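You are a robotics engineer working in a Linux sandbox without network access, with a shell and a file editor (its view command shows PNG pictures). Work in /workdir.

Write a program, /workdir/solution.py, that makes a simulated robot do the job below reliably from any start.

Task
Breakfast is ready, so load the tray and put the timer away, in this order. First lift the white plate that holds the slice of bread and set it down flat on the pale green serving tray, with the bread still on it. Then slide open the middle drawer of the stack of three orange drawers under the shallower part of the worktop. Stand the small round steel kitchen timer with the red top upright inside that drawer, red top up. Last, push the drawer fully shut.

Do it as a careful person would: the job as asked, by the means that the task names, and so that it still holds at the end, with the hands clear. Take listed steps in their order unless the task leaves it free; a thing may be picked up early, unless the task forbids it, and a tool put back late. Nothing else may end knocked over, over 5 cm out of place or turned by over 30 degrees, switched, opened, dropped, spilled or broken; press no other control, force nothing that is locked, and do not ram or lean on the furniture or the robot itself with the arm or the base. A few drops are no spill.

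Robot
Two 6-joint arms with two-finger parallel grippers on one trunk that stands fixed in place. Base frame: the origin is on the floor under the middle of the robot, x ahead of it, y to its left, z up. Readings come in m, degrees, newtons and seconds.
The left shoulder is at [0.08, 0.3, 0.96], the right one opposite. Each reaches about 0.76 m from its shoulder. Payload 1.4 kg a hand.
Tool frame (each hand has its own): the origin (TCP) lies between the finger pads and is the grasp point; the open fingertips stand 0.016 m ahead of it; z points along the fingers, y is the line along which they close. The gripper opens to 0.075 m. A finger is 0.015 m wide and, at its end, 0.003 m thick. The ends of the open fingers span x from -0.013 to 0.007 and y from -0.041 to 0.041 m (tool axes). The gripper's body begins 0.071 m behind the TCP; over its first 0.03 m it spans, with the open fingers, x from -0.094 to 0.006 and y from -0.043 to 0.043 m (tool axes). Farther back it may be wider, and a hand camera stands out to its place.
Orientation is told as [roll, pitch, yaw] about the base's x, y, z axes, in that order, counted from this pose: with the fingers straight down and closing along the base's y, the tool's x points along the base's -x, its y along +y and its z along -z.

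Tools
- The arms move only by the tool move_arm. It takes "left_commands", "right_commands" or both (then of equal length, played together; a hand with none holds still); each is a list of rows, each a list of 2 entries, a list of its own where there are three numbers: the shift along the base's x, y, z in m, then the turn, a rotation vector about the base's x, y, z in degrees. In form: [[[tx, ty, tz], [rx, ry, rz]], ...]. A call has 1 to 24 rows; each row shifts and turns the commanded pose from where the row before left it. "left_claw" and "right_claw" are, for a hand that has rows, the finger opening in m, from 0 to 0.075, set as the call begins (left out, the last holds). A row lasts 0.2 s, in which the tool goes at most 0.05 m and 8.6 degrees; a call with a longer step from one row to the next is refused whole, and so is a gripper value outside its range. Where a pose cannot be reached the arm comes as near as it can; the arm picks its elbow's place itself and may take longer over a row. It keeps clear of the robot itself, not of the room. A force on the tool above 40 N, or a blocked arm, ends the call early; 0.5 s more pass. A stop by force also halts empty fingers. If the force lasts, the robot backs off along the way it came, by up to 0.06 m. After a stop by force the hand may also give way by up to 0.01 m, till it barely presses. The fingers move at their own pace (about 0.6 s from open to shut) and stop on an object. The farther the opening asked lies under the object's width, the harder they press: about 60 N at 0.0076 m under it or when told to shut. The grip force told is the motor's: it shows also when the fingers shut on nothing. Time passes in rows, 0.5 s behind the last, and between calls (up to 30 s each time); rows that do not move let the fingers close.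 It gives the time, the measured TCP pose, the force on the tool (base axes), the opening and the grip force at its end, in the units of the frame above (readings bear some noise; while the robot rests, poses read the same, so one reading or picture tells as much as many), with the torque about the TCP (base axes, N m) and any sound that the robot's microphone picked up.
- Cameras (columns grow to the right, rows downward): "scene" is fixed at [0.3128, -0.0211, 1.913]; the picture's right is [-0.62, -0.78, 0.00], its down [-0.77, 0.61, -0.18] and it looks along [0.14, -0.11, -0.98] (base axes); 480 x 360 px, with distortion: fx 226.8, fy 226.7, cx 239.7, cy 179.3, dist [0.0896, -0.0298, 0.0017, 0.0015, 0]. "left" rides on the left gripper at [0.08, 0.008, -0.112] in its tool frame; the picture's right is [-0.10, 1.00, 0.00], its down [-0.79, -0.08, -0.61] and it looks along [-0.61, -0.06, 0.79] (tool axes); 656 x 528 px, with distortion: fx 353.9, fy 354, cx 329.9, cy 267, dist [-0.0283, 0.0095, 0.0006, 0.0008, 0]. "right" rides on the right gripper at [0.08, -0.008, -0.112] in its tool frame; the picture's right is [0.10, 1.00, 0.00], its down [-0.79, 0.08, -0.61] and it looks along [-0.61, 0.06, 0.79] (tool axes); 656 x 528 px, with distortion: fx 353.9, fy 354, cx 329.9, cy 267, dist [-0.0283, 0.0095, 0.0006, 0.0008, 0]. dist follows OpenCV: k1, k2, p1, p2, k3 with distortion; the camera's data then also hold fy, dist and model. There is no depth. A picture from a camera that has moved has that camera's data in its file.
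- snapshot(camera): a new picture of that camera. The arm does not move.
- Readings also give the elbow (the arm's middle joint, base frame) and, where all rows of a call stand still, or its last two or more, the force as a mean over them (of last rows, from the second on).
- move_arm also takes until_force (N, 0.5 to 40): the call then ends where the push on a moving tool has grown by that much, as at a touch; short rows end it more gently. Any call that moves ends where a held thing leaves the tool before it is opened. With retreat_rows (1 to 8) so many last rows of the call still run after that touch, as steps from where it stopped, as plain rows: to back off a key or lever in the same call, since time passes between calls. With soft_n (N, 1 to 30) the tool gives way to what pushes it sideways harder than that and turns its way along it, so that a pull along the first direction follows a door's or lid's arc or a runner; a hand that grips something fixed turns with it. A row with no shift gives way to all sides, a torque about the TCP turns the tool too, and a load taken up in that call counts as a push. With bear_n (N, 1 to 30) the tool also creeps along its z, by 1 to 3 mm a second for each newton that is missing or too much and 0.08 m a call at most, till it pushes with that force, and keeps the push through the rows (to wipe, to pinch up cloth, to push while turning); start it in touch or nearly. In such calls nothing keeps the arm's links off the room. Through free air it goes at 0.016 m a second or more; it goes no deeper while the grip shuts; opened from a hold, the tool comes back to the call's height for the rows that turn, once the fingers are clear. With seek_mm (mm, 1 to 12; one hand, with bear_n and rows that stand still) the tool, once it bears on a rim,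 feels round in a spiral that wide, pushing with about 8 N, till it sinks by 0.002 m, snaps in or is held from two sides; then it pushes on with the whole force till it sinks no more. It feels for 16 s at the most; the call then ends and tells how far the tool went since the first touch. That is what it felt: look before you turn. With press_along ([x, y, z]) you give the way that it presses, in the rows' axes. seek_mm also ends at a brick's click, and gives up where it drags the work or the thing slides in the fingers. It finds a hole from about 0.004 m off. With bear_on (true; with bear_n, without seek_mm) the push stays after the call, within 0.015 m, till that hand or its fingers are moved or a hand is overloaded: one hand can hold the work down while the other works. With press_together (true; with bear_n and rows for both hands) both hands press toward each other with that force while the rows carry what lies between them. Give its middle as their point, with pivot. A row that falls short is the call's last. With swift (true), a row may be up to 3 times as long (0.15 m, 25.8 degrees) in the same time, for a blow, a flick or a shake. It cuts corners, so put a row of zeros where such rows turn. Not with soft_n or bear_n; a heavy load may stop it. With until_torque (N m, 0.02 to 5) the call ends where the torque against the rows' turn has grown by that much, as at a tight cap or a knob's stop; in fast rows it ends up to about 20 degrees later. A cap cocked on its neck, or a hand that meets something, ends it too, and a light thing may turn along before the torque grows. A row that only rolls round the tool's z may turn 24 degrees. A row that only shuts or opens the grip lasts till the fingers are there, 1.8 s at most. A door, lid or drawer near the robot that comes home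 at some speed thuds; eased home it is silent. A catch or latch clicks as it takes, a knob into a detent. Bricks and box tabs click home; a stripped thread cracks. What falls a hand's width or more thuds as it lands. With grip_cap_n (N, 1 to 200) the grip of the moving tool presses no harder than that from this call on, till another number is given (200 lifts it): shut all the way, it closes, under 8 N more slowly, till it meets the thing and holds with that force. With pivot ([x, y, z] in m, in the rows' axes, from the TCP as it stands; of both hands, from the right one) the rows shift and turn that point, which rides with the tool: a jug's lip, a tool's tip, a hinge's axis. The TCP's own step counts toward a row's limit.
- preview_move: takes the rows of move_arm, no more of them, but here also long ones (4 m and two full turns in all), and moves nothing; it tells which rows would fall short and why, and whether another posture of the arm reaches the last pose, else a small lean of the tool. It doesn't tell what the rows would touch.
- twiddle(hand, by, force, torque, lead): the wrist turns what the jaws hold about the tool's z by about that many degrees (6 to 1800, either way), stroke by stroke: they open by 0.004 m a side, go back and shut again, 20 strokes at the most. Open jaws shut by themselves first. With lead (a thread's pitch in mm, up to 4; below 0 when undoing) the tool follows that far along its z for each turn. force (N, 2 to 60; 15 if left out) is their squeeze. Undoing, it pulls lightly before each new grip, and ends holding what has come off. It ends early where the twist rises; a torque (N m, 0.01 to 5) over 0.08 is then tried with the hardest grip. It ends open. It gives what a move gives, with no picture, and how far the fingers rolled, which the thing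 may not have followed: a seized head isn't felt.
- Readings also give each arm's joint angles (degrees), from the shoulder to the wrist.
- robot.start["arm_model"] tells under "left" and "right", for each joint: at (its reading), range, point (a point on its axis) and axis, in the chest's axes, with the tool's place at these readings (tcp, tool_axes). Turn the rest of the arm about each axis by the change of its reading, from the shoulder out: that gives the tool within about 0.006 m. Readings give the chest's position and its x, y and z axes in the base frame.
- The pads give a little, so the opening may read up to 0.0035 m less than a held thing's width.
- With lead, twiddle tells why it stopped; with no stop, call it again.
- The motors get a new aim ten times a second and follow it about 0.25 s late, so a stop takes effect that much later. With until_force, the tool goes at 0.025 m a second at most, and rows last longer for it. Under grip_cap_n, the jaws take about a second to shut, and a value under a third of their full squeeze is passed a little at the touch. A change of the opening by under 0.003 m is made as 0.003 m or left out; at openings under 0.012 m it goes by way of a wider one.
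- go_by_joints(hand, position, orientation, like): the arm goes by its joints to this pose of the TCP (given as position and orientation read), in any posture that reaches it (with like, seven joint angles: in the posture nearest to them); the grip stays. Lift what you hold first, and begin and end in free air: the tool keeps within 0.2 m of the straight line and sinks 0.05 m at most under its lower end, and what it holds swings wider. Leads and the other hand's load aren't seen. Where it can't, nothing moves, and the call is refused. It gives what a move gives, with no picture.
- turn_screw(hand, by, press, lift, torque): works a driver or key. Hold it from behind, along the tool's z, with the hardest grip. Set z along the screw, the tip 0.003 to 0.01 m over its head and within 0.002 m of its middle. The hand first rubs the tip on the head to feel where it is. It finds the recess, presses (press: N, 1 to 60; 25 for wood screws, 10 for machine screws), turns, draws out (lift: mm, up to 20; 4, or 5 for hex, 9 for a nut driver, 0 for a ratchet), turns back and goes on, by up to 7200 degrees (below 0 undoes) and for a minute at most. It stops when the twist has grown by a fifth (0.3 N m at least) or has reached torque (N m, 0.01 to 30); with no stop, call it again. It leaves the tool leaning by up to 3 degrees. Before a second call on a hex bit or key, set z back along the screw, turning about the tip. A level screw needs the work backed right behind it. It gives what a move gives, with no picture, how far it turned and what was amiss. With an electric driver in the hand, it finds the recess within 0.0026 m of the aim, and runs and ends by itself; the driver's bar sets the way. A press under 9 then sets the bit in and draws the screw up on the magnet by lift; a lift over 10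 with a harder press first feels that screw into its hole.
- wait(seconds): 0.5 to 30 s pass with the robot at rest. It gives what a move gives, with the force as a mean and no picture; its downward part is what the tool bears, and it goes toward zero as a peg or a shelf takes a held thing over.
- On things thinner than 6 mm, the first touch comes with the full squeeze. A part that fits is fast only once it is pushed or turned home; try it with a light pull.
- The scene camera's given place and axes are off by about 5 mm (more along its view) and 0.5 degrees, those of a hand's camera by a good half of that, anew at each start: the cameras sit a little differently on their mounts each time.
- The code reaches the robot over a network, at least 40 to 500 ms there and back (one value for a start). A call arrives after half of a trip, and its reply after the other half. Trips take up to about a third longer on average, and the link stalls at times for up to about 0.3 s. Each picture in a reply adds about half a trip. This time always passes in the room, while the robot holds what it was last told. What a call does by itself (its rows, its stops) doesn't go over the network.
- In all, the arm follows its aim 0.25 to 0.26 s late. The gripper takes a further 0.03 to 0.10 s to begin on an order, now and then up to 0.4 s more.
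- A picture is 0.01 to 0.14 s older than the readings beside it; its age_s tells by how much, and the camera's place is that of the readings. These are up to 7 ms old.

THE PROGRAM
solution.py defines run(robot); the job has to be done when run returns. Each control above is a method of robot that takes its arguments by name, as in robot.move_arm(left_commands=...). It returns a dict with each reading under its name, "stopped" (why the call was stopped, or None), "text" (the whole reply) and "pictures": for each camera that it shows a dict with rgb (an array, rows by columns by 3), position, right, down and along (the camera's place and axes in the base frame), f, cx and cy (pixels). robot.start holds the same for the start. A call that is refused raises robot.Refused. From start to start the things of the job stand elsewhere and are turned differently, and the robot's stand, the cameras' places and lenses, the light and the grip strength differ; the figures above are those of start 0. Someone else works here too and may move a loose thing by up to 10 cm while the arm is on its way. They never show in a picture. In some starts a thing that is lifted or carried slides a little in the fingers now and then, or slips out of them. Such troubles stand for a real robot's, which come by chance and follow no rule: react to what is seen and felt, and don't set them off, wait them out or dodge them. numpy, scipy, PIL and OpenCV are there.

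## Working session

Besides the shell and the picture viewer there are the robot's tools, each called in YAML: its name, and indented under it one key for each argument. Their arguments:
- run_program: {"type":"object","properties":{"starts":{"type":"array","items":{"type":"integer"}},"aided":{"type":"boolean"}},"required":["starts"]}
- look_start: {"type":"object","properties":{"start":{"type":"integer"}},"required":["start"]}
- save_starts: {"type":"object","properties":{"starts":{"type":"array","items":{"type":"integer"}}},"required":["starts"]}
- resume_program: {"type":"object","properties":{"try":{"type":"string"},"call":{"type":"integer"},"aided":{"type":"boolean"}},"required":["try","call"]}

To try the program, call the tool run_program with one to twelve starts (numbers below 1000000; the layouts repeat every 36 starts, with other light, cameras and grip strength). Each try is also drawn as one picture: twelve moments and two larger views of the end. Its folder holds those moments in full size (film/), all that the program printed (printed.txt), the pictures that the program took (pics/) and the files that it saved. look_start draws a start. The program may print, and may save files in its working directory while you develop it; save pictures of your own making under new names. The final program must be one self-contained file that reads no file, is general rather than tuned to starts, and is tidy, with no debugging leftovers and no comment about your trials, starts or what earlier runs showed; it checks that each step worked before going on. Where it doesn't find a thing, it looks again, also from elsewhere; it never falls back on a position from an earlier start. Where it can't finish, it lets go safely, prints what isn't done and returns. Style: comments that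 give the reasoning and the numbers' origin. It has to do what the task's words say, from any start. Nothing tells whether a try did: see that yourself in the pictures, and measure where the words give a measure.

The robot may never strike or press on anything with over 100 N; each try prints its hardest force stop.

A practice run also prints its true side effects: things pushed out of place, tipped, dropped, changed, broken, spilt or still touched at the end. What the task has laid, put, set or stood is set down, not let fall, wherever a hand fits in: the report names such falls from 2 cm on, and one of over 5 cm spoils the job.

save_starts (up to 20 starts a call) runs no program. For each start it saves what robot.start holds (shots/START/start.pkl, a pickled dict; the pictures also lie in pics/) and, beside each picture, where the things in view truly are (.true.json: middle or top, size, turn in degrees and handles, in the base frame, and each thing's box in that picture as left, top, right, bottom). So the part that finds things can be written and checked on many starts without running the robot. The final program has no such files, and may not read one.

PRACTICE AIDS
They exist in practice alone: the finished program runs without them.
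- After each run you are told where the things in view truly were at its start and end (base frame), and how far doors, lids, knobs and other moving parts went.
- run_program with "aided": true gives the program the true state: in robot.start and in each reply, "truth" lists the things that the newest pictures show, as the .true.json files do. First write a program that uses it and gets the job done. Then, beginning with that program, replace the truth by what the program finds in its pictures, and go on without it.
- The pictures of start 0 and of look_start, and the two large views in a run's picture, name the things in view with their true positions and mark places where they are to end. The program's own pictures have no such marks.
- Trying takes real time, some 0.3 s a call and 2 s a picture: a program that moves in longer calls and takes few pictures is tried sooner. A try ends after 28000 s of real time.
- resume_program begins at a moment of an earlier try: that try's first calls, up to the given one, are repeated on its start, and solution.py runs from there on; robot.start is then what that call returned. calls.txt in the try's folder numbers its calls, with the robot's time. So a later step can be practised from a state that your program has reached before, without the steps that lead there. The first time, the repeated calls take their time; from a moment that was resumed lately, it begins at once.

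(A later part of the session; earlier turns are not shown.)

```bash
cd /workdir/runs; grep -v "scene\|centre\|locate" 028_start1032/log.txt | cut -c1-150 | head -12;  awk '$1>=20 && $1<=28' 028_start1032/trace.txt | cut -c1-170; for s in 1010 1013 1043; do echo == $s; sed -n '/plan timer/,$p' 028_start$s/log.txt | cut -c1-160 | grep -v "travel" | head -19; done
```

```text
[8] plate in tray [0.0334 0.3247] 
[8] plan plate ('right', 25.073189736158586, 90) 0.035 
[8] travel right [ 31.   8. 108.  -2.  -5. -88.] direct 
[12] rim [ 0.7047 -0.0029  0.952 ] [-0.0497 -0.0237  0.9985] 0.72 | [0.7, -0.01, 0.924] tilt 0
[15] rim [ 0.6991 -0.0026  0.9539] [-0.0439 -0.0212  0.9988] 0.68 | [0.7, -0.01, 0.924] tilt 0
[19] in [-0.6239 -2.1714 -0.9043] | [0.7, -0.01, 0.924] tilt 0
[20] grip 0.0043 [ 0.6208 -0.0416  0.9496] | [0.703, -0.008, 0.927] tilt 4
[21] STOP stopped in row 4 (right hand): the arm was blocked; the commanded pose is now the measured one 
[22] STOP stopped in row 5 (right hand): the arm was blocked; the commanded pose is now the measured one 
[23] STOP stopped in row 4 (right hand): the arm was blocked; the commanded pose is now the measured one 
[24] STOP stopped in row 3 (right hand): the arm was blocked; the commanded pose is now the measured one 
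[25] STOP stopped in row 4 (right hand): the arm was blocked; the commanded pose is now the measured one 
20 move_arm right 3 t 35.1 p [0.6208, -0.0416, 0.9496] q [30.1, 37.4, 0.0, 97.4, -22.7, 94.7, -88.1] F [-4.8, -1.5, 0.3] w 0.0043
21 move_arm right 4 t 37.0 p [0.6174, -0.042, 0.9457] q [30.2, 37.6, 0.0, 100.4, -28.4, 94.5, -87.7] F [-0.8, -0.4, -0.2] w 0.0043
22 move_arm right 5 t 39.1 p [0.619, -0.0441, 0.9574] q [30.0, 36.0, 0.0, 97.4, -20.8, 94.8, -88.3] F [0.7, -0.5, 0.0] w 0.0041
23 move_arm right 4 t 40.9 p [0.6281, -0.0357, 0.9742] q [30.2, 36.9, 0.0, 95.5, -24.1, 94.5, -88.3] F [0.4, 0.3, -1.2] w 0.0041
24 move_arm right 3 t 42.7 p [0.6269, -0.0405, 0.9747] q [29.9, 36.3, 0.0, 96.4, -24.3, 94.8, -88.4] F [0.3, 0.3, -1.4] w 0.0041
25 move_arm right 4 t 44.5 p [0.6334, -0.037, 0.9859] q [29.7, 36.4, 0.0, 90.2, -15.0, 94.2, -87.8] F [-0.9, 1.2, -0.8] w 0.0043
26 move_arm right 4 t 46.4 p [0.6276, -0.0388, 0.9872] q [29.9, 35.1, 0.0, 92.3, -15.8, 94.5, -88.3] F [-0.7, -0.4, -1.8] w 0.0043
27 move_arm right 6 t 48.7 p [0.6261, -0.0385, 0.9584] q [30.1, 37.7, 0.0, 95.5, -22.1, 94.6, -87.8] F [0.3, 0.2, -1.5] w 0.0041
28 move_arm right 10 t 51.2 p [0.6217, -0.0396, 0.9508] q [30.2, 37.9, 0.0, 98.1, -25.7, 94.7, -87.9] F [0.1, -1.1, -1.4] w 0.0041
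== 1010
[123] plan timer (0.04, 0.03940150769093074, 'left', 42, -25.76767661681005, 5.451048311897612, array([0.5875, 0.3503, 0.452 ])) 
[126] cap [0.5994 0.0346 0.9728] [0.5354 0.0727 1.0105] 68.7426 | [0.595, 0.04, 0.931] tilt 0
[128] cap [0.5978 0.0317 0.971 ] [0.5602 0.0546 0.9905] 62.4905 | [0.595, 0.04, 0.931] tilt 0
[130] cap [0.6064 0.0266 0.9709] [0.5718 0.0449 0.9649] 59.4821 | [0.595, 0.04, 0.931] tilt 0
[131] round [-2.589   0.0992  1.3906] 44.0432 | [0.595, 0.04, 0.931] tilt 0
[132] grip 0.0596 [0.604  0.027  0.9364] | [0.593, 0.037, 0.931] tilt 0
[136] carry 0.0593 [0.603  0.0301 0.9771] [ 0.1634  0.1794 -2.3447  0.4576 -0.3454  0.2587] | [0.59, 0.038, 0.97] tilt 2
[139] carry 0.0593 [0.5908 0.3479 0.9691] [ 0.2031  0.0553 -1.2468  0.7569  0.1727  0.0335] | [0.577, 0.348, 0.964] tilt 3
[141] carry 0.0593 [0.586  0.3552 0.4996] [-0.1138  0.3184 -1.8027  1.0476 -0.5826  0.206 ] | [0.575, 0.351, 0.495] tilt 2
[147] floor [0.5929 0.3553 0.4858] | [0.581, 0.353, 0.481] tilt 3
[149] let go [0.5926 0.3537 0.4802] | [0.579, 0.346, 0.47] tilt 0
[151] cap None | [0.579, 0.346, 0.47] tilt 0
[154] locate timer [0.4756 0.2221] 0.71 
[154] plan timer (0.04, 0.03988133151637711, 'left', 26, -10.610350499360388, 11.390202580559162, array([0.5572, 0.4002, 0.452 ])) 
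[158] cap None [0.4297 0.2319 1.0245] 85.3546 | [0.579, 0.346, 0.47] tilt 0
[162] locate timer [0.4756 0.2221] 0.71 
[162] plan timer (0.04, 0.03988133151637711, 'left', 26, -10.622404651125766, 11.390202580559162, array([0.5572, 0.4002, 0.452 ])) 
[165] cap None [0.4333 0.2311 1.0274] 85.2669 | [0.579, 0.346, 0.47] tilt 0
[169] locate timer [0.4756 0.222 ] 0.71 
== 1013
[155] plan timer (0.04, 0.03371241542331813, 'left', 46, -26.054530991134502, 18.659961612533287, array([0.6047, 0.3348, 0.452 ])) 
[161] cap [0.5937 0.0391 0.9589] [0.5422 0.0636 1.0072] 73.9744 | [0.595, 0.04, 0.931] tilt 0
[163] cap [0.5968 0.042  0.96  ] [0.5498 0.0615 0.9729] 78.8849 | [0.595, 0.04, 0.931] tilt 0
[165] cap None [0.5719 0.0531 0.9515] 73.507 | [0.595, 0.04, 0.931] tilt 0
[170] locate timer [0.6058 0.0333] 0.73 
[170] plan timer (0.04, 0.03371241542331813, 'left', 46, -26.041245650904354, 18.659961612533287, array([0.6047, 0.3348, 0.452 ])) 
[175] cap [0.5943 0.0389 0.9592] [0.5401 0.0624 1.0046] 74.3512 | [0.595, 0.04, 0.931] tilt 0
[177] cap [0.5969 0.0422 0.9602] [0.5512 0.0643 0.9722] 77.9571 | [0.595, 0.04, 0.931] tilt 0
[179] cap None [0.5699 0.0526 0.9525] 73.9461 | [0.595, 0.04, 0.931] tilt 0
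[184] locate timer [0.6058 0.0342] 0.73 
[184] plan timer (0.04, 0.03371241542331813, 'left', 46, -25.971379873308937, 18.659961612533287, array([0.6047, 0.3348, 0.452 ])) 
[188] cap [0.5948 0.0394 0.9593] [0.5419 0.0666 1.0059] 72.9786 | [0.595, 0.04, 0.931] tilt 0
[190] cap [0.597  0.0421 0.9602] [0.55   0.0621 0.9708] 78.807 | [0.595, 0.04, 0.931] tilt 0
[192] cap None [0.5703 0.0565 0.9511] 74.0055 | [0.595, 0.04, 0.931] tilt 0
[197] locate timer [0.6059 0.0331] 0.73 
[197] plan timer (0.04, 0.03371241542331813, 'left', 46, -26.05486257790065, 18.659961612533287, array([0.6047, 0.3348, 0.452 ])) 
[201] cap [0.5956 0.0423 0.9594] [0.5445 0.0665 1.006 ] 72.6341 | [0.595, 0.04, 0.931] tilt 0
[203] cap [0.5973 0.0422 0.9602] [0.5498 0.0638 0.9719] 78.3973 | [0.595, 0.04, 0.931] tilt 0
[205] cap None [0.5705 0.0545 0.9513] 73.9216 | [0.595, 0.04, 0.931] tilt 0
== 1043
[113] plan timer (0.04, 0.0385, 'left', 26, -32.5352639177561, 17.84253971130489, array([0.4922, 0.3215, 0.452 ])) 
[118] cap [0.4958 0.0368 0.9723] [0.4548 0.0518 1.0256] 53.1634 | [0.495, 0.04, 0.931] tilt 0
[120] cap [0.4961 0.0378 0.9711] [0.471  0.0531 0.9995] 57.5541 | [0.495, 0.04, 0.931] tilt 0
[122] cap [0.4982 0.0375 0.9698] [0.48   0.0483 0.9682] 59.88 | [0.495, 0.04, 0.931] tilt 0
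[123] round [ 0.6368 -0.4947  2.5428] 60.2354 | [0.495, 0.04, 0.931] tilt 0
[124] grip 0.061 [0.4994 0.0365 0.9369] | [0.496, 0.041, 0.931] tilt 0
[125] carry 0.061 [0.4997 0.0367 0.9675] [-0.1985 -0.4324 -0.0799 -0.425   0.1822 -0.1823] | [0.496, 0.041, 0.962] tilt 0
[126] carry 0.0614 [0.493  0.322  0.9679] [-0.1051 -0.4324  0.412  -0.7274 -0.2517 -0.1349] | [0.488, 0.315, 0.925] tilt 9
[131] carry 0.0614 [0.5108 0.3242 0.5102] [-0.0175  4.9211  1.7188  6.2771 -4.2019 -1.43  ] | [0.511, 0.317, 0.472] tilt 9
[133] floor [0.5172 0.3243 0.5101] | [0.517, 0.317, 0.472] tilt 9
[135] STOP stopped in row 2 (left hand): the force on the tool passed its limit at 40 N (the readings are from after the stop); the commanded 
[135] let go [0.4604 0.3151 0.4711] | [0.52, 0.318, 0.47] tilt 0
[137] cap None | [0.504, 0.314, 0.47] tilt 0
[140] locate timer [0.4188 0.1681] 0.58 
[140] plan timer (0.04, 0.0385, 'left', 26, -20.191621985298028, 17.84253971130489, array([0.4922, 0.3215, 0.452 ])) 
[143] cap None [0.3793 0.1835 1.0258] 94.3795 | [0.503, 0.314, 0.47] tilt 0
[147] locate timer [0.4188 0.1682] 0.58 
[147] plan timer (0.04, 0.0385, 'left', 26, -20.16357319733584, 17.84253971130489, array([0.4922, 0.3215, 0.452 ])) 
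[150] cap None [0.38   0.1843 1.0282] 94.6313 | [0.503, 0.314, 0.47] tilt 0
```

```bash
cd /workdir/dev; ls; wc -l p*.py; cat p0_head.py p1_arm.py
```

```text
an4.py
an5.py
base.py
build.sh
data.py
dbg.py
e1.py
e2.py
e3.py
e4.py
e5.py
e6.py
e7.py
ed.py
lib.py
mont.py
p0_head.py
p1_arm.py
p2_see.py
p3_plan.py
p4_job.py
plot.py
r1.py
reach.py
rp.py
see.py
side.py
sm.sh
t1.py
t2.py
t3.py
t4.py
t5.py
t6.py
tall.sh
tsee.py
   35 p0_head.py
  225 p1_arm.py
  193 p2_see.py
   45 p3_plan.py
  555 p4_job.py
   12 plot.py
 1065 total
"""Set the plate on the tray, open the middle drawer, stand the timer in it and shut it again.

The scene camera gives the places to about 1 cm. The hand cameras refine the plate and the timer
relative to the fingers, and the drawer is found by touch.
"""
import itertools

import cv2
import numpy as np
from scipy.spatial.transform import Rotation

X, Y, UP = np.eye(3)

# The furniture, measured in the pictures and by touch. The kitchen frame lies on the floor under
# the outer corner of the worktop's step, with x into the cabinets and y to the left.
WORKTOP, SLAB = 0.914, 0.038            # height and thickness of the stone
STEP = 0.152                            # the shallower part's edge
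FRONT, MIDDLE = 0.174, 0.249            # face and middle of the drawer stack
PANEL, PANEL_TOP = 0.021, 0.680         # the middle drawer's front: thickness and top edge
GAP = 0.022                             # the slit above it, its only handle
DRAWER_FLOOR = 0.452                    # with the towel that lies in it

# The things, measured in the pictures.
PLATE_RADIUS, PLATE_TOP = 0.1, 0.934
RIM_SLOPE, PLATE_WEIGHT = 21, 4.3       # degrees; N, from the arm's sag under it
TRAY_HALF, TRAY_TOP, TRAY_FLOOR = (0.2, 0.154), 0.933, 0.917
TIMER_RADIUS, TIMER_HEIGHT = 0.031, 0.064
CAP_RADIUS, CAP_HEIGHT = 0.0303, 0.058  # the red top: radius, and its middle above the foot
TIMER_WEIGHT = 1.0


class Unfinished(Exception):
    """A step cannot be completed."""


# ---------------------------------------------------------------- the arms

# Link lengths and joint ranges as robot.start["arm_model"] gives them. The joints here are
# base yaw, shoulder, elbow, wrist pitch, wrist yaw and roll, in degrees.
UPPER_ARM, FOREARM, ELBOW_BEND, WRIST, HAND, TCP_OFFSET = 0.264, 0.2523, 13.75, 0.074, 0.1662, 0.0442
# The elbow is kept 10 degrees from straight: beyond, it can snap through to its other side.
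LOWEST = np.array([-140, -88, 24, -88, -88, -118])
HIGHEST = np.array([140, 118, 175, 88, 88, 118])
SIDE = {'left': 1, 'right': -1}
FINGERS_DOWN = np.diag([-1.0, 1.0, -1.0])
TIP = 0.016                                             # fingertips ahead of the TCP
# Measured from how far each joint rests from its command: after moves either way, and pressing.
FRICTION = np.array([0.3, 0.7, 0.5, 0.6, 0.4, 0.35])    # degrees
STIFFNESS = np.array([80, 80, 80, 10, 10, 10])          # N m / rad


def rotation(vector):
    return Rotation.from_rotvec(vector, degrees=True).as_matrix()


def turn(yaw):
    return rotation(yaw * UP)


def bearing(vector):
    return np.degrees(np.arctan2(vector[1], vector[0]))


def attitude(heading, tilt, spin):
    """Tool axes: fingers raised by tilt from straight down toward the heading, spun about themselves.
    At spin 0 they close level with the camera below; at +90 the camera is on their right."""
    return turn(heading) @ rotation(-tilt * Y) @ turn(spin) @ FINGERS_DOWN


def shoulder(hand):
    return np.array([0.06, 0.3 * SIDE[hand], 0.96])


def forward(hand, q):
    """TCP, tool axes and the places of shoulder, elbow and both wrist joints."""
    yaw, upper, elbow, pitch, sway, roll = np.radians(q)
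    out = np.array([np.cos(yaw), np.sin(yaw), 0])

    def along(angle):
        return np.sin(angle) * out + np.cos(angle) * UP

    slope = upper + elbow + pitch
    joints = np.cumsum([shoulder(hand) + 0.02 * out, UPPER_ARM * along(upper),
                        FOREARM * along(upper + elbow - np.radians(ELBOW_BEND)), WRIST * along(slope)], 0)
    z = np.cos(sway) * along(slope) + np.sin(sway) * np.cross(UP, out)
    x = along(slope + np.pi / 2)
    x = np.cos(roll) * x + np.sin(roll) * np.cross(z, x)
    return joints[-1] + HAND * z + TCP_OFFSET * x, np.column_stack([x, np.cross(z, x), z]), joints


def inverse(hand, position, axes):
    """Joints for a pose, elbow up. Out of reach gives an elbow below its range."""
    x, _, z = axes.T
    wrist = position - HAND * z - TCP_OFFSET * x - shoulder(hand)
    yaw = np.arctan2(wrist[1], wrist[0])
    out = np.array([np.cos(yaw), np.sin(yaw), 0])
    slope = (np.arctan2(z @ out, z[2]) + np.pi / 4) % (2 * np.pi) - np.pi / 4
    r, h = wrist @ out - 0.02 - WRIST * np.sin(slope), wrist[2] - WRIST * np.cos(slope)
    bend = np.arccos(np.clip((r * r + h * h - UPPER_ARM ** 2 - FOREARM ** 2) / (2 * UPPER_ARM * FOREARM), -1, 1))
    upper = np.arctan2(r, h) - np.arctan2(FOREARM * np.sin(bend), UPPER_ARM + FOREARM * np.cos(bend))
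    elbow = bend + np.radians(ELBOW_BEND)
    level = np.cos(slope) * out - np.sin(slope) * UP
    return np.degrees([yaw, upper, elbow, slope - upper - elbow, np.arcsin(np.clip(z @ np.cross(UP, out), -1, 1)),
                       np.arctan2(x @ np.cross(z, level), x @ level)])


def joint_margin(q):
    return min((q - LOWEST).min(), (HIGHEST - q).min())


def within_range(q):
    """Shoulder and wrist make up for a stretch that is cut short, so the hand stays on its line."""
    return np.clip(q + max(0, LOWEST[2] - q[2]) * np.array([0, -0.5, 1, -0.5, 0, 0]), LOWEST, HIGHEST)


def deflection(hand, q, force, point):
    """How far the commands must lead the joints to exert a force at a point of the tool frame."""
    def place(joints):
        position, axes, _ = forward(hand, joints)
        return position + axes @ point
    levers = np.array([place(q + 0.01 * d) - place(q) for d in np.eye(6)]) / np.radians(0.01)
    return np.degrees(levers @ force / STIFFNESS)


class Arm:
    """One soft arm. Commands lead each joint by its friction and by the sag seen in the last free move."""

    def __init__(self, robot, hand):
        self.robot, self.hand = robot, hand
        self.read(robot.start)
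        self.command = self.q
        self.sag = np.zeros(6)
        self.lead = np.zeros(6)         # the part of the command that exerts a wanted force

    def read(self, reply):
        self.position = np.array(reply[self.hand + '_position'])
        self.axes = Rotation.from_euler('xyz', reply[self.hand + '_orientation'], degrees=True).as_matrix() @ FINGERS_DOWN
        self.q = inverse(self.hand, self.position, self.axes)
        self.inverted = reply[self.hand + '_joint angles'][3] < ELBOW_BEND
        self.force = np.array(reply[self.hand + '_wrist_force'])
        self.width = reply[self.hand + '_width']
        self.squeeze = reply[self.hand + '_grasp_force']
        self.stopped = reply.get('stopped')

    def holds(self):
        return self.squeeze > 10 and self.width > 0.002

    def point(self, offset):
        return self.position + self.axes @ offset

    def jump(self, q):
        """A move by joints: the only one that sets the command to a known pose."""
        position, axes, _ = forward(self.hand, q)
        angles = Rotation.from_matrix(axes @ FINGERS_DOWN).as_euler('xyz', degrees=True)
        # The robot counts mirrored for the two arms, and has a seventh, fixed joint.
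        side = SIDE[self.hand]
        like = np.array([-side * q[0], q[1], 0, q[2], q[3], 90 + side * q[4], -side * q[5]])
        self.read(self.robot.go_by_joints(hand=self.hand, position=position.tolist(), orientation=angles.tolist(),
                                          like=like.tolist()))
        self.command = self.q if self.stopped else q

    def line(self, position, axes, step):
        """Joints along the straight way to a pose, starting and ending gently."""
        swing = Rotation.from_matrix(axes @ self.axes.T).as_rotvec(degrees=True)
        length = max(np.linalg.norm(position - self.position), np.linalg.norm(swing) * 0.005)
        return [inverse(self.hand, self.position + t * (position - self.position), rotation(t * swing) @ self.axes)
                for t in ease(length / step)]

    def arc(self, q, step):
        """Joints along the straight way in joint space; a degree counts as 8 mm."""
        return [self.q + t * (q - self.q) for t in ease(np.abs(q - self.q).max() * 0.008 / step)]

    def follow(self, path, force=None, at=(0, 0, TIP), free=True, claw=None, **options):
        """Plays a path of joints, exerting a force at a tool point. False if the robot stopped it."""
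        if self.inverted:
            self.jump(within_range(self.q))
        start, before = self.q, self.q
        grind = np.clip((self.command - self.q - self.sag - self.lead) / FRICTION, -1, 1)
        rest = self.command - self.q - FRICTION * grind - self.sag
        commands = []
        for i, q in enumerate(path):
            grind = np.clip(grind + (q - before) / 0.05, -1, 1)
            self.lead = np.zeros(6) if force is None else deflection(self.hand, q, force, at)
            fade = max(0, 1 - (i + 1) / min(len(path), 4))
            aim = q + self.sag + FRICTION * grind + fade * rest + (1 - fade) * self.lead
            commands.append(within_range(aim))
            before = q
        if claw is not None:
            options[self.hand + '_claw'] = claw
        if not self.send(commands, options):
            return False
        if free:
            # A joint that moved to the end rests at the edge of its friction band; one that
            # did not follow lies inside the band, which therefore reaches at least that far.
            driven = (np.abs(grind) > 0.99) & ((np.abs(self.q - start) > 0.1) | ((path[-1] - self.q) * grind > 0))
            seen = self.command - self.q - self.lead - FRICTION * grind
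            self.sag = np.clip(np.where(driven, seen, self.sag), -10, 10)
        return True

    def send(self, commands, options):
        poses = [forward(self.hand, self.command)[:2]]
        rows = []
        for q in commands:
            position, axes, _ = forward(self.hand, q)
            shift = position - poses[-1][0]
            swing = Rotation.from_matrix(axes @ poses[-1][1].T).as_rotvec(degrees=True)
            # A row may be 0.05 m and 8.6 degrees long.
            parts = int(max(np.linalg.norm(shift) / 0.048, np.linalg.norm(swing) / 8.4)) + 1
            for _ in range(parts):
                rows.append([(shift / parts).tolist(), (swing / parts).tolist()])
                poses.append((poses[-1][0] + shift / parts, rotation(swing / parts) @ poses[-1][1]))
        for first in range(0, len(rows), 24):
            reply = self.robot.move_arm(**{self.hand + '_commands': rows[first:first + 24]}, **options)
            self.read(reply)
            # After a stop, or a row that fell short, the robot goes on from where the arm is.
            if self.stopped or 'out of reach' in reply['text']:
                self.command, self.lead = self.q, np.zeros(6)
                return False
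        self.command = commands[-1]
        return True

    def go(self, position, axes=None, step=0.03, **options):
        return self.follow(self.line(position, self.axes if axes is None else axes, step), **options)

    def settle(self, position, axes, within=0.002, step=0.03, **options):
        """A free move, corrected from the readings till the TCP rests at the pose."""
        for _ in range(4):
            if not self.go(position, axes, step, **options):
                return False
            if np.linalg.norm(position - self.position) < within:
                break
        return True

    def feel(self, direction, reach, **options):
        """Advances in steps of 3 mm till the tool stops following. True at a touch. The joints'
        friction swamps small forces, so only a jump of 8 N counts besides the steady position readings."""
        start, axes = self.position, self.axes
        pushes = []
        for travel in np.arange(0.003, reach, 0.003):
            before = self.position
            if not self.go(start + travel * direction, axes, free=False, **options):
                return True
            lag, advance = travel - (self.position - start) @ direction, (self.position - before) @ direction
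            pushes.append(-self.force @ direction)
            if lag > 0.004 and advance < 0.0012 or len(pushes) > 2 and pushes[-1] > max(pushes[:-1]) + 8:
                return True
        return False

    def grip(self, width, **options):
        """Moves the fingers with the arm's command unchanged."""
        self.send([self.command] * 3, {self.hand + '_claw': width, **options})


def ease(rows):
    """Shares of the way after each row, slow at both ends, none longer than 1 / rows."""
    n = int(rows) + 3
    speed = np.minimum(np.minimum(np.arange(1, n + 1), np.arange(n, 0, -1)), 3)
    return np.cumsum(speed) / speed.sum()
```

```bash
cd /workdir/dev; cat p2_see.py p3_plan.py
```

```text
# ---------------------------------------------------------------- seeing

def project(pic, points):
    """Pixel columns and rows of base-frame points (OpenCV lens model)."""
    c = (points - np.array(pic['position'])) @ np.array([pic['right'], pic['down'], pic['along']]).T
    x, y = c[..., 0] / c[..., 2], c[..., 1] / c[..., 2]
    k1, k2, p1, p2, k3 = pic.get('dist', np.zeros(5))
    r = x * x + y * y
    gain = 1 + r * (k1 + r * (k2 + r * k3))
    u = pic['f'] * (x * gain + 2 * p1 * x * y + p2 * (r + 2 * x * x)) + pic['cx']
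    v = pic.get('fy', pic['f']) * (y * gain + p1 * (r + 2 * y * y) + 2 * p2 * x * y) + pic['cy']
    # Far outside the field of view the lens polynomial folds back into the picture.
    seen = (r < 2.2) & (c[..., 2] > 0)
    return np.where(seen, u, -9), np.where(seen, v, -9)


def sample(pic, layer, points):
    """A layer of the picture at base-frame points (rows x columns x 3); NaN out of view."""
    u, v = project(pic, points)
    return cv2.remap(layer, u.astype(np.float32), v.astype(np.float32), cv2.INTER_LINEAR,
                     borderValue=float('nan'))


def log_colours(pic):
    """Logarithms of red, green and blue: their differences do not depend on light or colour cast."""
    return cv2.split(np.log(cv2.GaussianBlur(pic['rgb'].astype(np.float32), (0, 0), 0.8) + 12))


def placed(poses, points):
    """A shape's points at each of the poses (x, y, yaw)."""
    c, s = np.cos(np.radians(poses[:, 2:])), np.sin(np.radians(poses[:, 2:]))
    x, y, z = points.T
    return np.stack([poses[:, :1] + c * x - s * y, poses[:, 1:2] + s * x + c * y, z + 0 * c], -1)


def contrast(pic, layer, outer, inner, cap):
    """How much higher the layer is at the inner points than at the outer ones, as a share of cap.
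    Capping each pair lets a long faint outline win over a short strong one, and an arm that hides
    a part costs only that part."""
    return np.nan_to_num(np.clip((sample(pic, layer, inner) - sample(pic, layer, outer)) / cap, -1, 1))


def fit(score, centre, span, step):
    """The pose with the highest score, and that score: a grid first, then ever closer trials round
    the best 25. The score is told how far from an outline to sample, which shrinks with them."""
    step = np.array(step, float)
    axes = [c + s * np.arange(-round(w / s), round(w / s) + 1) if s else [c] for c, w, s in zip(centre, span, step)]
    poses = np.stack(np.meshgrid(*axes), -1).reshape(-1, len(step))
    random = np.random.default_rng(0)
    for scale in (1, 0.7, 0.5, 0.35, 0.25, 0.15, 0.1):
        reach = step[0] * max(scale, 0.35)
        scores = np.concatenate([score(part, reach) for part in np.array_split(poses, len(poses) // 4000 + 1)])
        best = poses[np.argsort(-scores)[:25]]
        trials = np.repeat(best, 40, 0)
        poses = np.vstack([best, trials + 0.4 * scale * step * random.normal(size=trials.shape)])
    return best[0], scores.max()


def strip(start, end, z, n):
    """n points along a level line, and the unit normal on its right."""
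    a, b = np.array([*start, z]), np.array([*end, z])
    return np.linspace(a, b, n), np.tile(np.cross(b - a, UP) / np.linalg.norm(b - a), (n, 1))


def ring(radius, z, n=40):
    a = np.linspace(0, 2 * np.pi, n, endpoint=False)
    return np.column_stack([radius * np.cos(a), radius * np.sin(a), np.full(n, z)])


def find_worktop(pic):
    """Pose of the outer corner of the worktop's step. The stone is far bluer than the orange wood
    and the tan floor that show beyond its edge."""
    red, _, blue = log_colours(pic)
    blue[redness(pic) > 0.2] = np.nan      # the timer may stand at the edge

    def score(poses, reach):
        # A camera beyond an edge sees the slab's side face too, so the outline is the lower edge.
        eye = turn(-poses[0, 2]) @ (pic['position'] - np.append(poses[0, :2], 0))
        lower = np.array([eye[0] < STEP, eye[1] > 0, eye[0] < 0]) & (reach < 0.012)
        z = WORKTOP - SLAB * lower
        edges = [strip((STEP, 0.45), (STEP, 0.01), z[0], 18), strip((STEP - 0.01, 0), (0.01, 0), z[1], 7),
                 strip((0, -0.01), (0, -0.55), z[2], 22)]
        line, out = (np.vstack(part) for part in zip(*edges))
        sides = placed(poses, line + reach * out), placed(poses, line - reach * out)
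        return (contrast(pic, blue, *sides, 0.25) + contrast(pic, blue - red, *sides, 0.1)).mean(1) / 2

    return fit(score, (0.45, 0, 0), (0.25, 0.6, 60), (0.015, 0.015, 3))


def find_plate(pic, centre, span, top=PLATE_TOP):
    """The white disc is bluer than its shadow and what it stands on, and bluer than the bread."""
    red, _, blue = log_colours(pic)

    def score(poses, reach):
        rim = [placed(poses, ring(PLATE_RADIUS + side * max(reach, 0.005), top)) for side in (1, -1)]
        bread = [placed(poses, ring(radius, top)) for radius in (0.033, PLATE_RADIUS - 0.018)]
        return (contrast(pic, blue, *rim, 0.2) + contrast(pic, blue - red, *rim, 0.1)
                + contrast(pic, blue - red, *bread, 0.15)).mean(1) / 3

    pose, quality = fit(score, (*centre[:2], 0), (span, span, 0), (0.01, 0.01, 0))
    return pose[:2], quality


def find_rim(pic, centre, span):
    """The plate's rim in a hand camera's slanting view: its centre and upward normal. The normal
    shows how the hand is truly turned. The plate is pinker than the stone and the shadow round it,
    and its near edge, seen 3 mm under the top, is lighter than that shadow."""
    red, green, blue = log_colours(pic)
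    pink = cv2.GaussianBlur(red + blue - 2 * green, (0, 0), 1.5)
    rim = ring(PLATE_RADIUS, 0, 72)
    near = np.clip(rim @ turn(bearing(pic['position'] - centre)) @ X / PLATE_RADIUS - 0.4, 0, 0.3) / 0.3
    rim[:, 2] = -0.003 * near

    def score(poses, reach):
        u, v = project(pic, poses[:, None, :3] + rim + (poses[:, 3:] @ rim[:, :2].T)[..., None] * UP)
        du, dv = (np.roll(w, -1, 1) - np.roll(w, 1, 1) for w in (u, v))
        across = reach / np.maximum(np.hypot(du, dv), 1e-6)

        def rise(layer, cap, scale):
            """Sampled across the outline in the picture, where a metre of reach is scale pixels."""
            inner, outer = (cv2.remap(layer, np.float32(u + side * across * dv), np.float32(v - side * across * du),
                                      cv2.INTER_LINEAR, borderValue=float('nan')) for side in (scale, -scale))
            return np.nan_to_num(np.clip((inner - outer) / cap, -1, 1))
        light = near * rise(green, 0.35, 700) + (1 - near) * 0.6 * np.abs(rise(green, 0.06, 500))
        return (0.65 * rise(pink, 0.035, 1000) + 0.35 * light).mean(1)

    pose, quality = fit(score, (*centre, 0, 0), (span, span, span, 0.08, 0.08), (0.009, 0.009, 0.004, 0.04, 0.04))
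    normal = np.append(-pose[3:], 1)
    return pose[:3], normal / np.linalg.norm(normal), quality


def find_tray(pic, stone, centre, span):
    """The tray is less blue than the stone (by 0.11 in logs). Floor, wood and bread are so too, but
    redder than the stone; the green cloth by the sink is darker (by 0.2 to 0.4)."""
    layers = log_colours(pic)
    red, green, blue = (layer - np.nanmedian(sample(pic, layer, stone[None])) for layer in layers)
    pale_green = np.clip((green - blue) / 0.08, 0, 1) * (green - red > -0.015) * (green > -0.25)
    a, b = TRAY_HALF
    edges = [strip((a, 0.04 - b), (a, b - 0.04), TRAY_TOP, 8), strip((a - 0.04, b), (0.04 - a, b), TRAY_TOP, 12),
             strip((-a, b - 0.04), (-a, 0.04 - b), TRAY_TOP, 8), strip((0.04 - a, -b), (a - 0.04, -b), TRAY_TOP, 12)]
    line, out = (np.vstack(part) for part in zip(*edges))

    def score(poses, reach):
        return contrast(pic, pale_green, placed(poses, line + reach * out), placed(poses, line - reach * out), 1).mean(1)

    return fit(score, (*centre[:2], 0), (span, span, 90), (0.016, 0.016, 5))


def redness(pic):
    """High on the timer's top. Orange wood has as much red, but far more green than blue."""
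    red, green, blue = log_colours(pic)
    return red - green - np.abs(green - blue)


def find_timer(pic, centre, span, foot):
    """The red disc of a timer that stands upright at the height foot."""
    layer = redness(pic)

    def score(poses, _):
        sides = [placed(poses, ring(TIMER_RADIUS + d, foot + CAP_HEIGHT, 16)) for d in (0.01, -0.012)]
        return contrast(pic, layer, *sides, 1.5).mean(1)

    pose, quality = fit(score, (*centre[:2], 0), (span, span, 0), (0.008, 0.008, 0))
    return pose[:2], quality


def find_cap(pic, expected, span):
    """The middle of the timer's red top in a hand camera, or None if it is not within span of where
    it is expected. The two upright planes that graze it give its bearing and, as its radius is
    known, its distance."""
    eye = np.array(pic['position'])
    lens = np.array([[pic['f'], 0, pic['cx']], [0, pic.get('fy', pic['f']), pic['cy']], [0, 0, 1]])
    heading = bearing(expected - eye)
    layer = redness(pic)
    # The sheen at the top's edges is paler than its middle; nothing round it passes 0.2.
    _, labels = cv2.connectedComponents((layer > 0.3).astype(np.uint8))
    strong = np.bincount(labels[layer > 0.6], minlength=1)
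    for label in np.argsort(-strong)[:3]:
        if strong[label] < 200:
            break
        pixels = np.argwhere(labels == label)[:, ::-1].astype(float)
        flat = cv2.undistortPoints(pixels[:, None], lens, np.array(pic.get('dist', np.zeros(5))))[:, 0]
        rays = np.c_[flat, np.ones(len(flat))] @ np.array([pic['right'], pic['down'], pic['along']]) @ turn(heading)
        angles = np.arctan2(rays[:, 1], rays[:, 0])
        left, right = np.percentile(angles, (99.9, 0.1))
        slope = np.mean(rays[:, 2] / np.hypot(rays[:, 0], rays[:, 1]))
        level = turn(heading + np.degrees(left + right) / 2) @ X
        cap = eye + CAP_RADIUS / np.sin((left - right) / 2) * (level + slope * UP)
        if np.linalg.norm(cap - expected) < span:
            return cap
    return None


# ---------------------------------------------------------------- keeping clear

# Balls (x, y, z, radius in the tool frame) round the gripper's body, the wrist motor and the camera.
HAND_BALLS = np.array([[x, y, -0.092, 0.028] for x in (-0.018, -0.07) for y in (-0.02, 0.02)]
                      + [[-0.044, 0, -0.13, 0.036], [0.08, 0, -0.122, 0.024], [0.03, 0, -0.125, 0.012]])


def box(origin, yaw, low, high):
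    """A box between two corners given in a frame at origin, turned by yaw."""
    low, high = np.array(low), np.array(high)
    return np.append(origin[:2], 0) + turn(yaw) @ (low + high) / 2, turn(yaw), (high - low) / 2


# The robot's shoulder plate, its column and the camera's mast, as the scene camera shows them.
TRUNK = [box((0, 0), 0, (-0.06, -0.42, 0.86), (0.18, 0.42, 0.89)),
         box((0, 0), 0, (-0.05, -0.07, 0), (0.12, 0.07, 0.86)),
         box((0, 0), 0, (-0.05, -0.03, 0.89), (0.01, 0.03, 2))]


def clearance(hand, q, boxes, width=0.075, tips=False):
    """Least distance from the arm to the boxes. Fingertips are left out where they are meant to touch."""
    position, axes, (top, elbow, pitch, sway) = forward(hand, q)
    fingers = [[-0.012, side * (width / 2 + 0.012), -0.052, 0.02] for side in (1, -1)]
    if tips:
        fingers += [[0, side * width / 2, 0, 0.02] for side in (1, 0, -1)]
    balls = np.vstack([HAND_BALLS, fingers])
    centres = np.vstack([position + balls[:, :3] @ axes.T, [sway, (top + 3 * elbow) / 4], np.linspace(elbow, pitch, 6)])
    radii = np.r_[balls[:, 3], 0.04, 0.04, 0.05, [0.04] * 5]
    return min((np.linalg.norm(np.maximum(np.abs((centres - middle) @ sides) - half, 0), axis=1) - radii).min()
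               for middle, sides, half in boxes)


def room(hand, poses, boxes, width=0.075):
    """How much room the tightest of the poses has, in m; a degree left in a joint counts as 3 mm.
    More than 0.04 m is no better, and an arm nearly stretched is hard to steer."""
    least = 0.04
    for pose in poses:
        q = inverse(hand, *pose)
        short = np.linalg.norm(forward(hand, q)[0] - pose[0])
        least = min(least, 0.003 * joint_margin(within_range(q) if q[2] < LOWEST[2] else q), 0.002 * (q[2] - 26) - short)
        if least > -0.02:
            least = min(least, clearance(hand, q, boxes, width))
    return least
```

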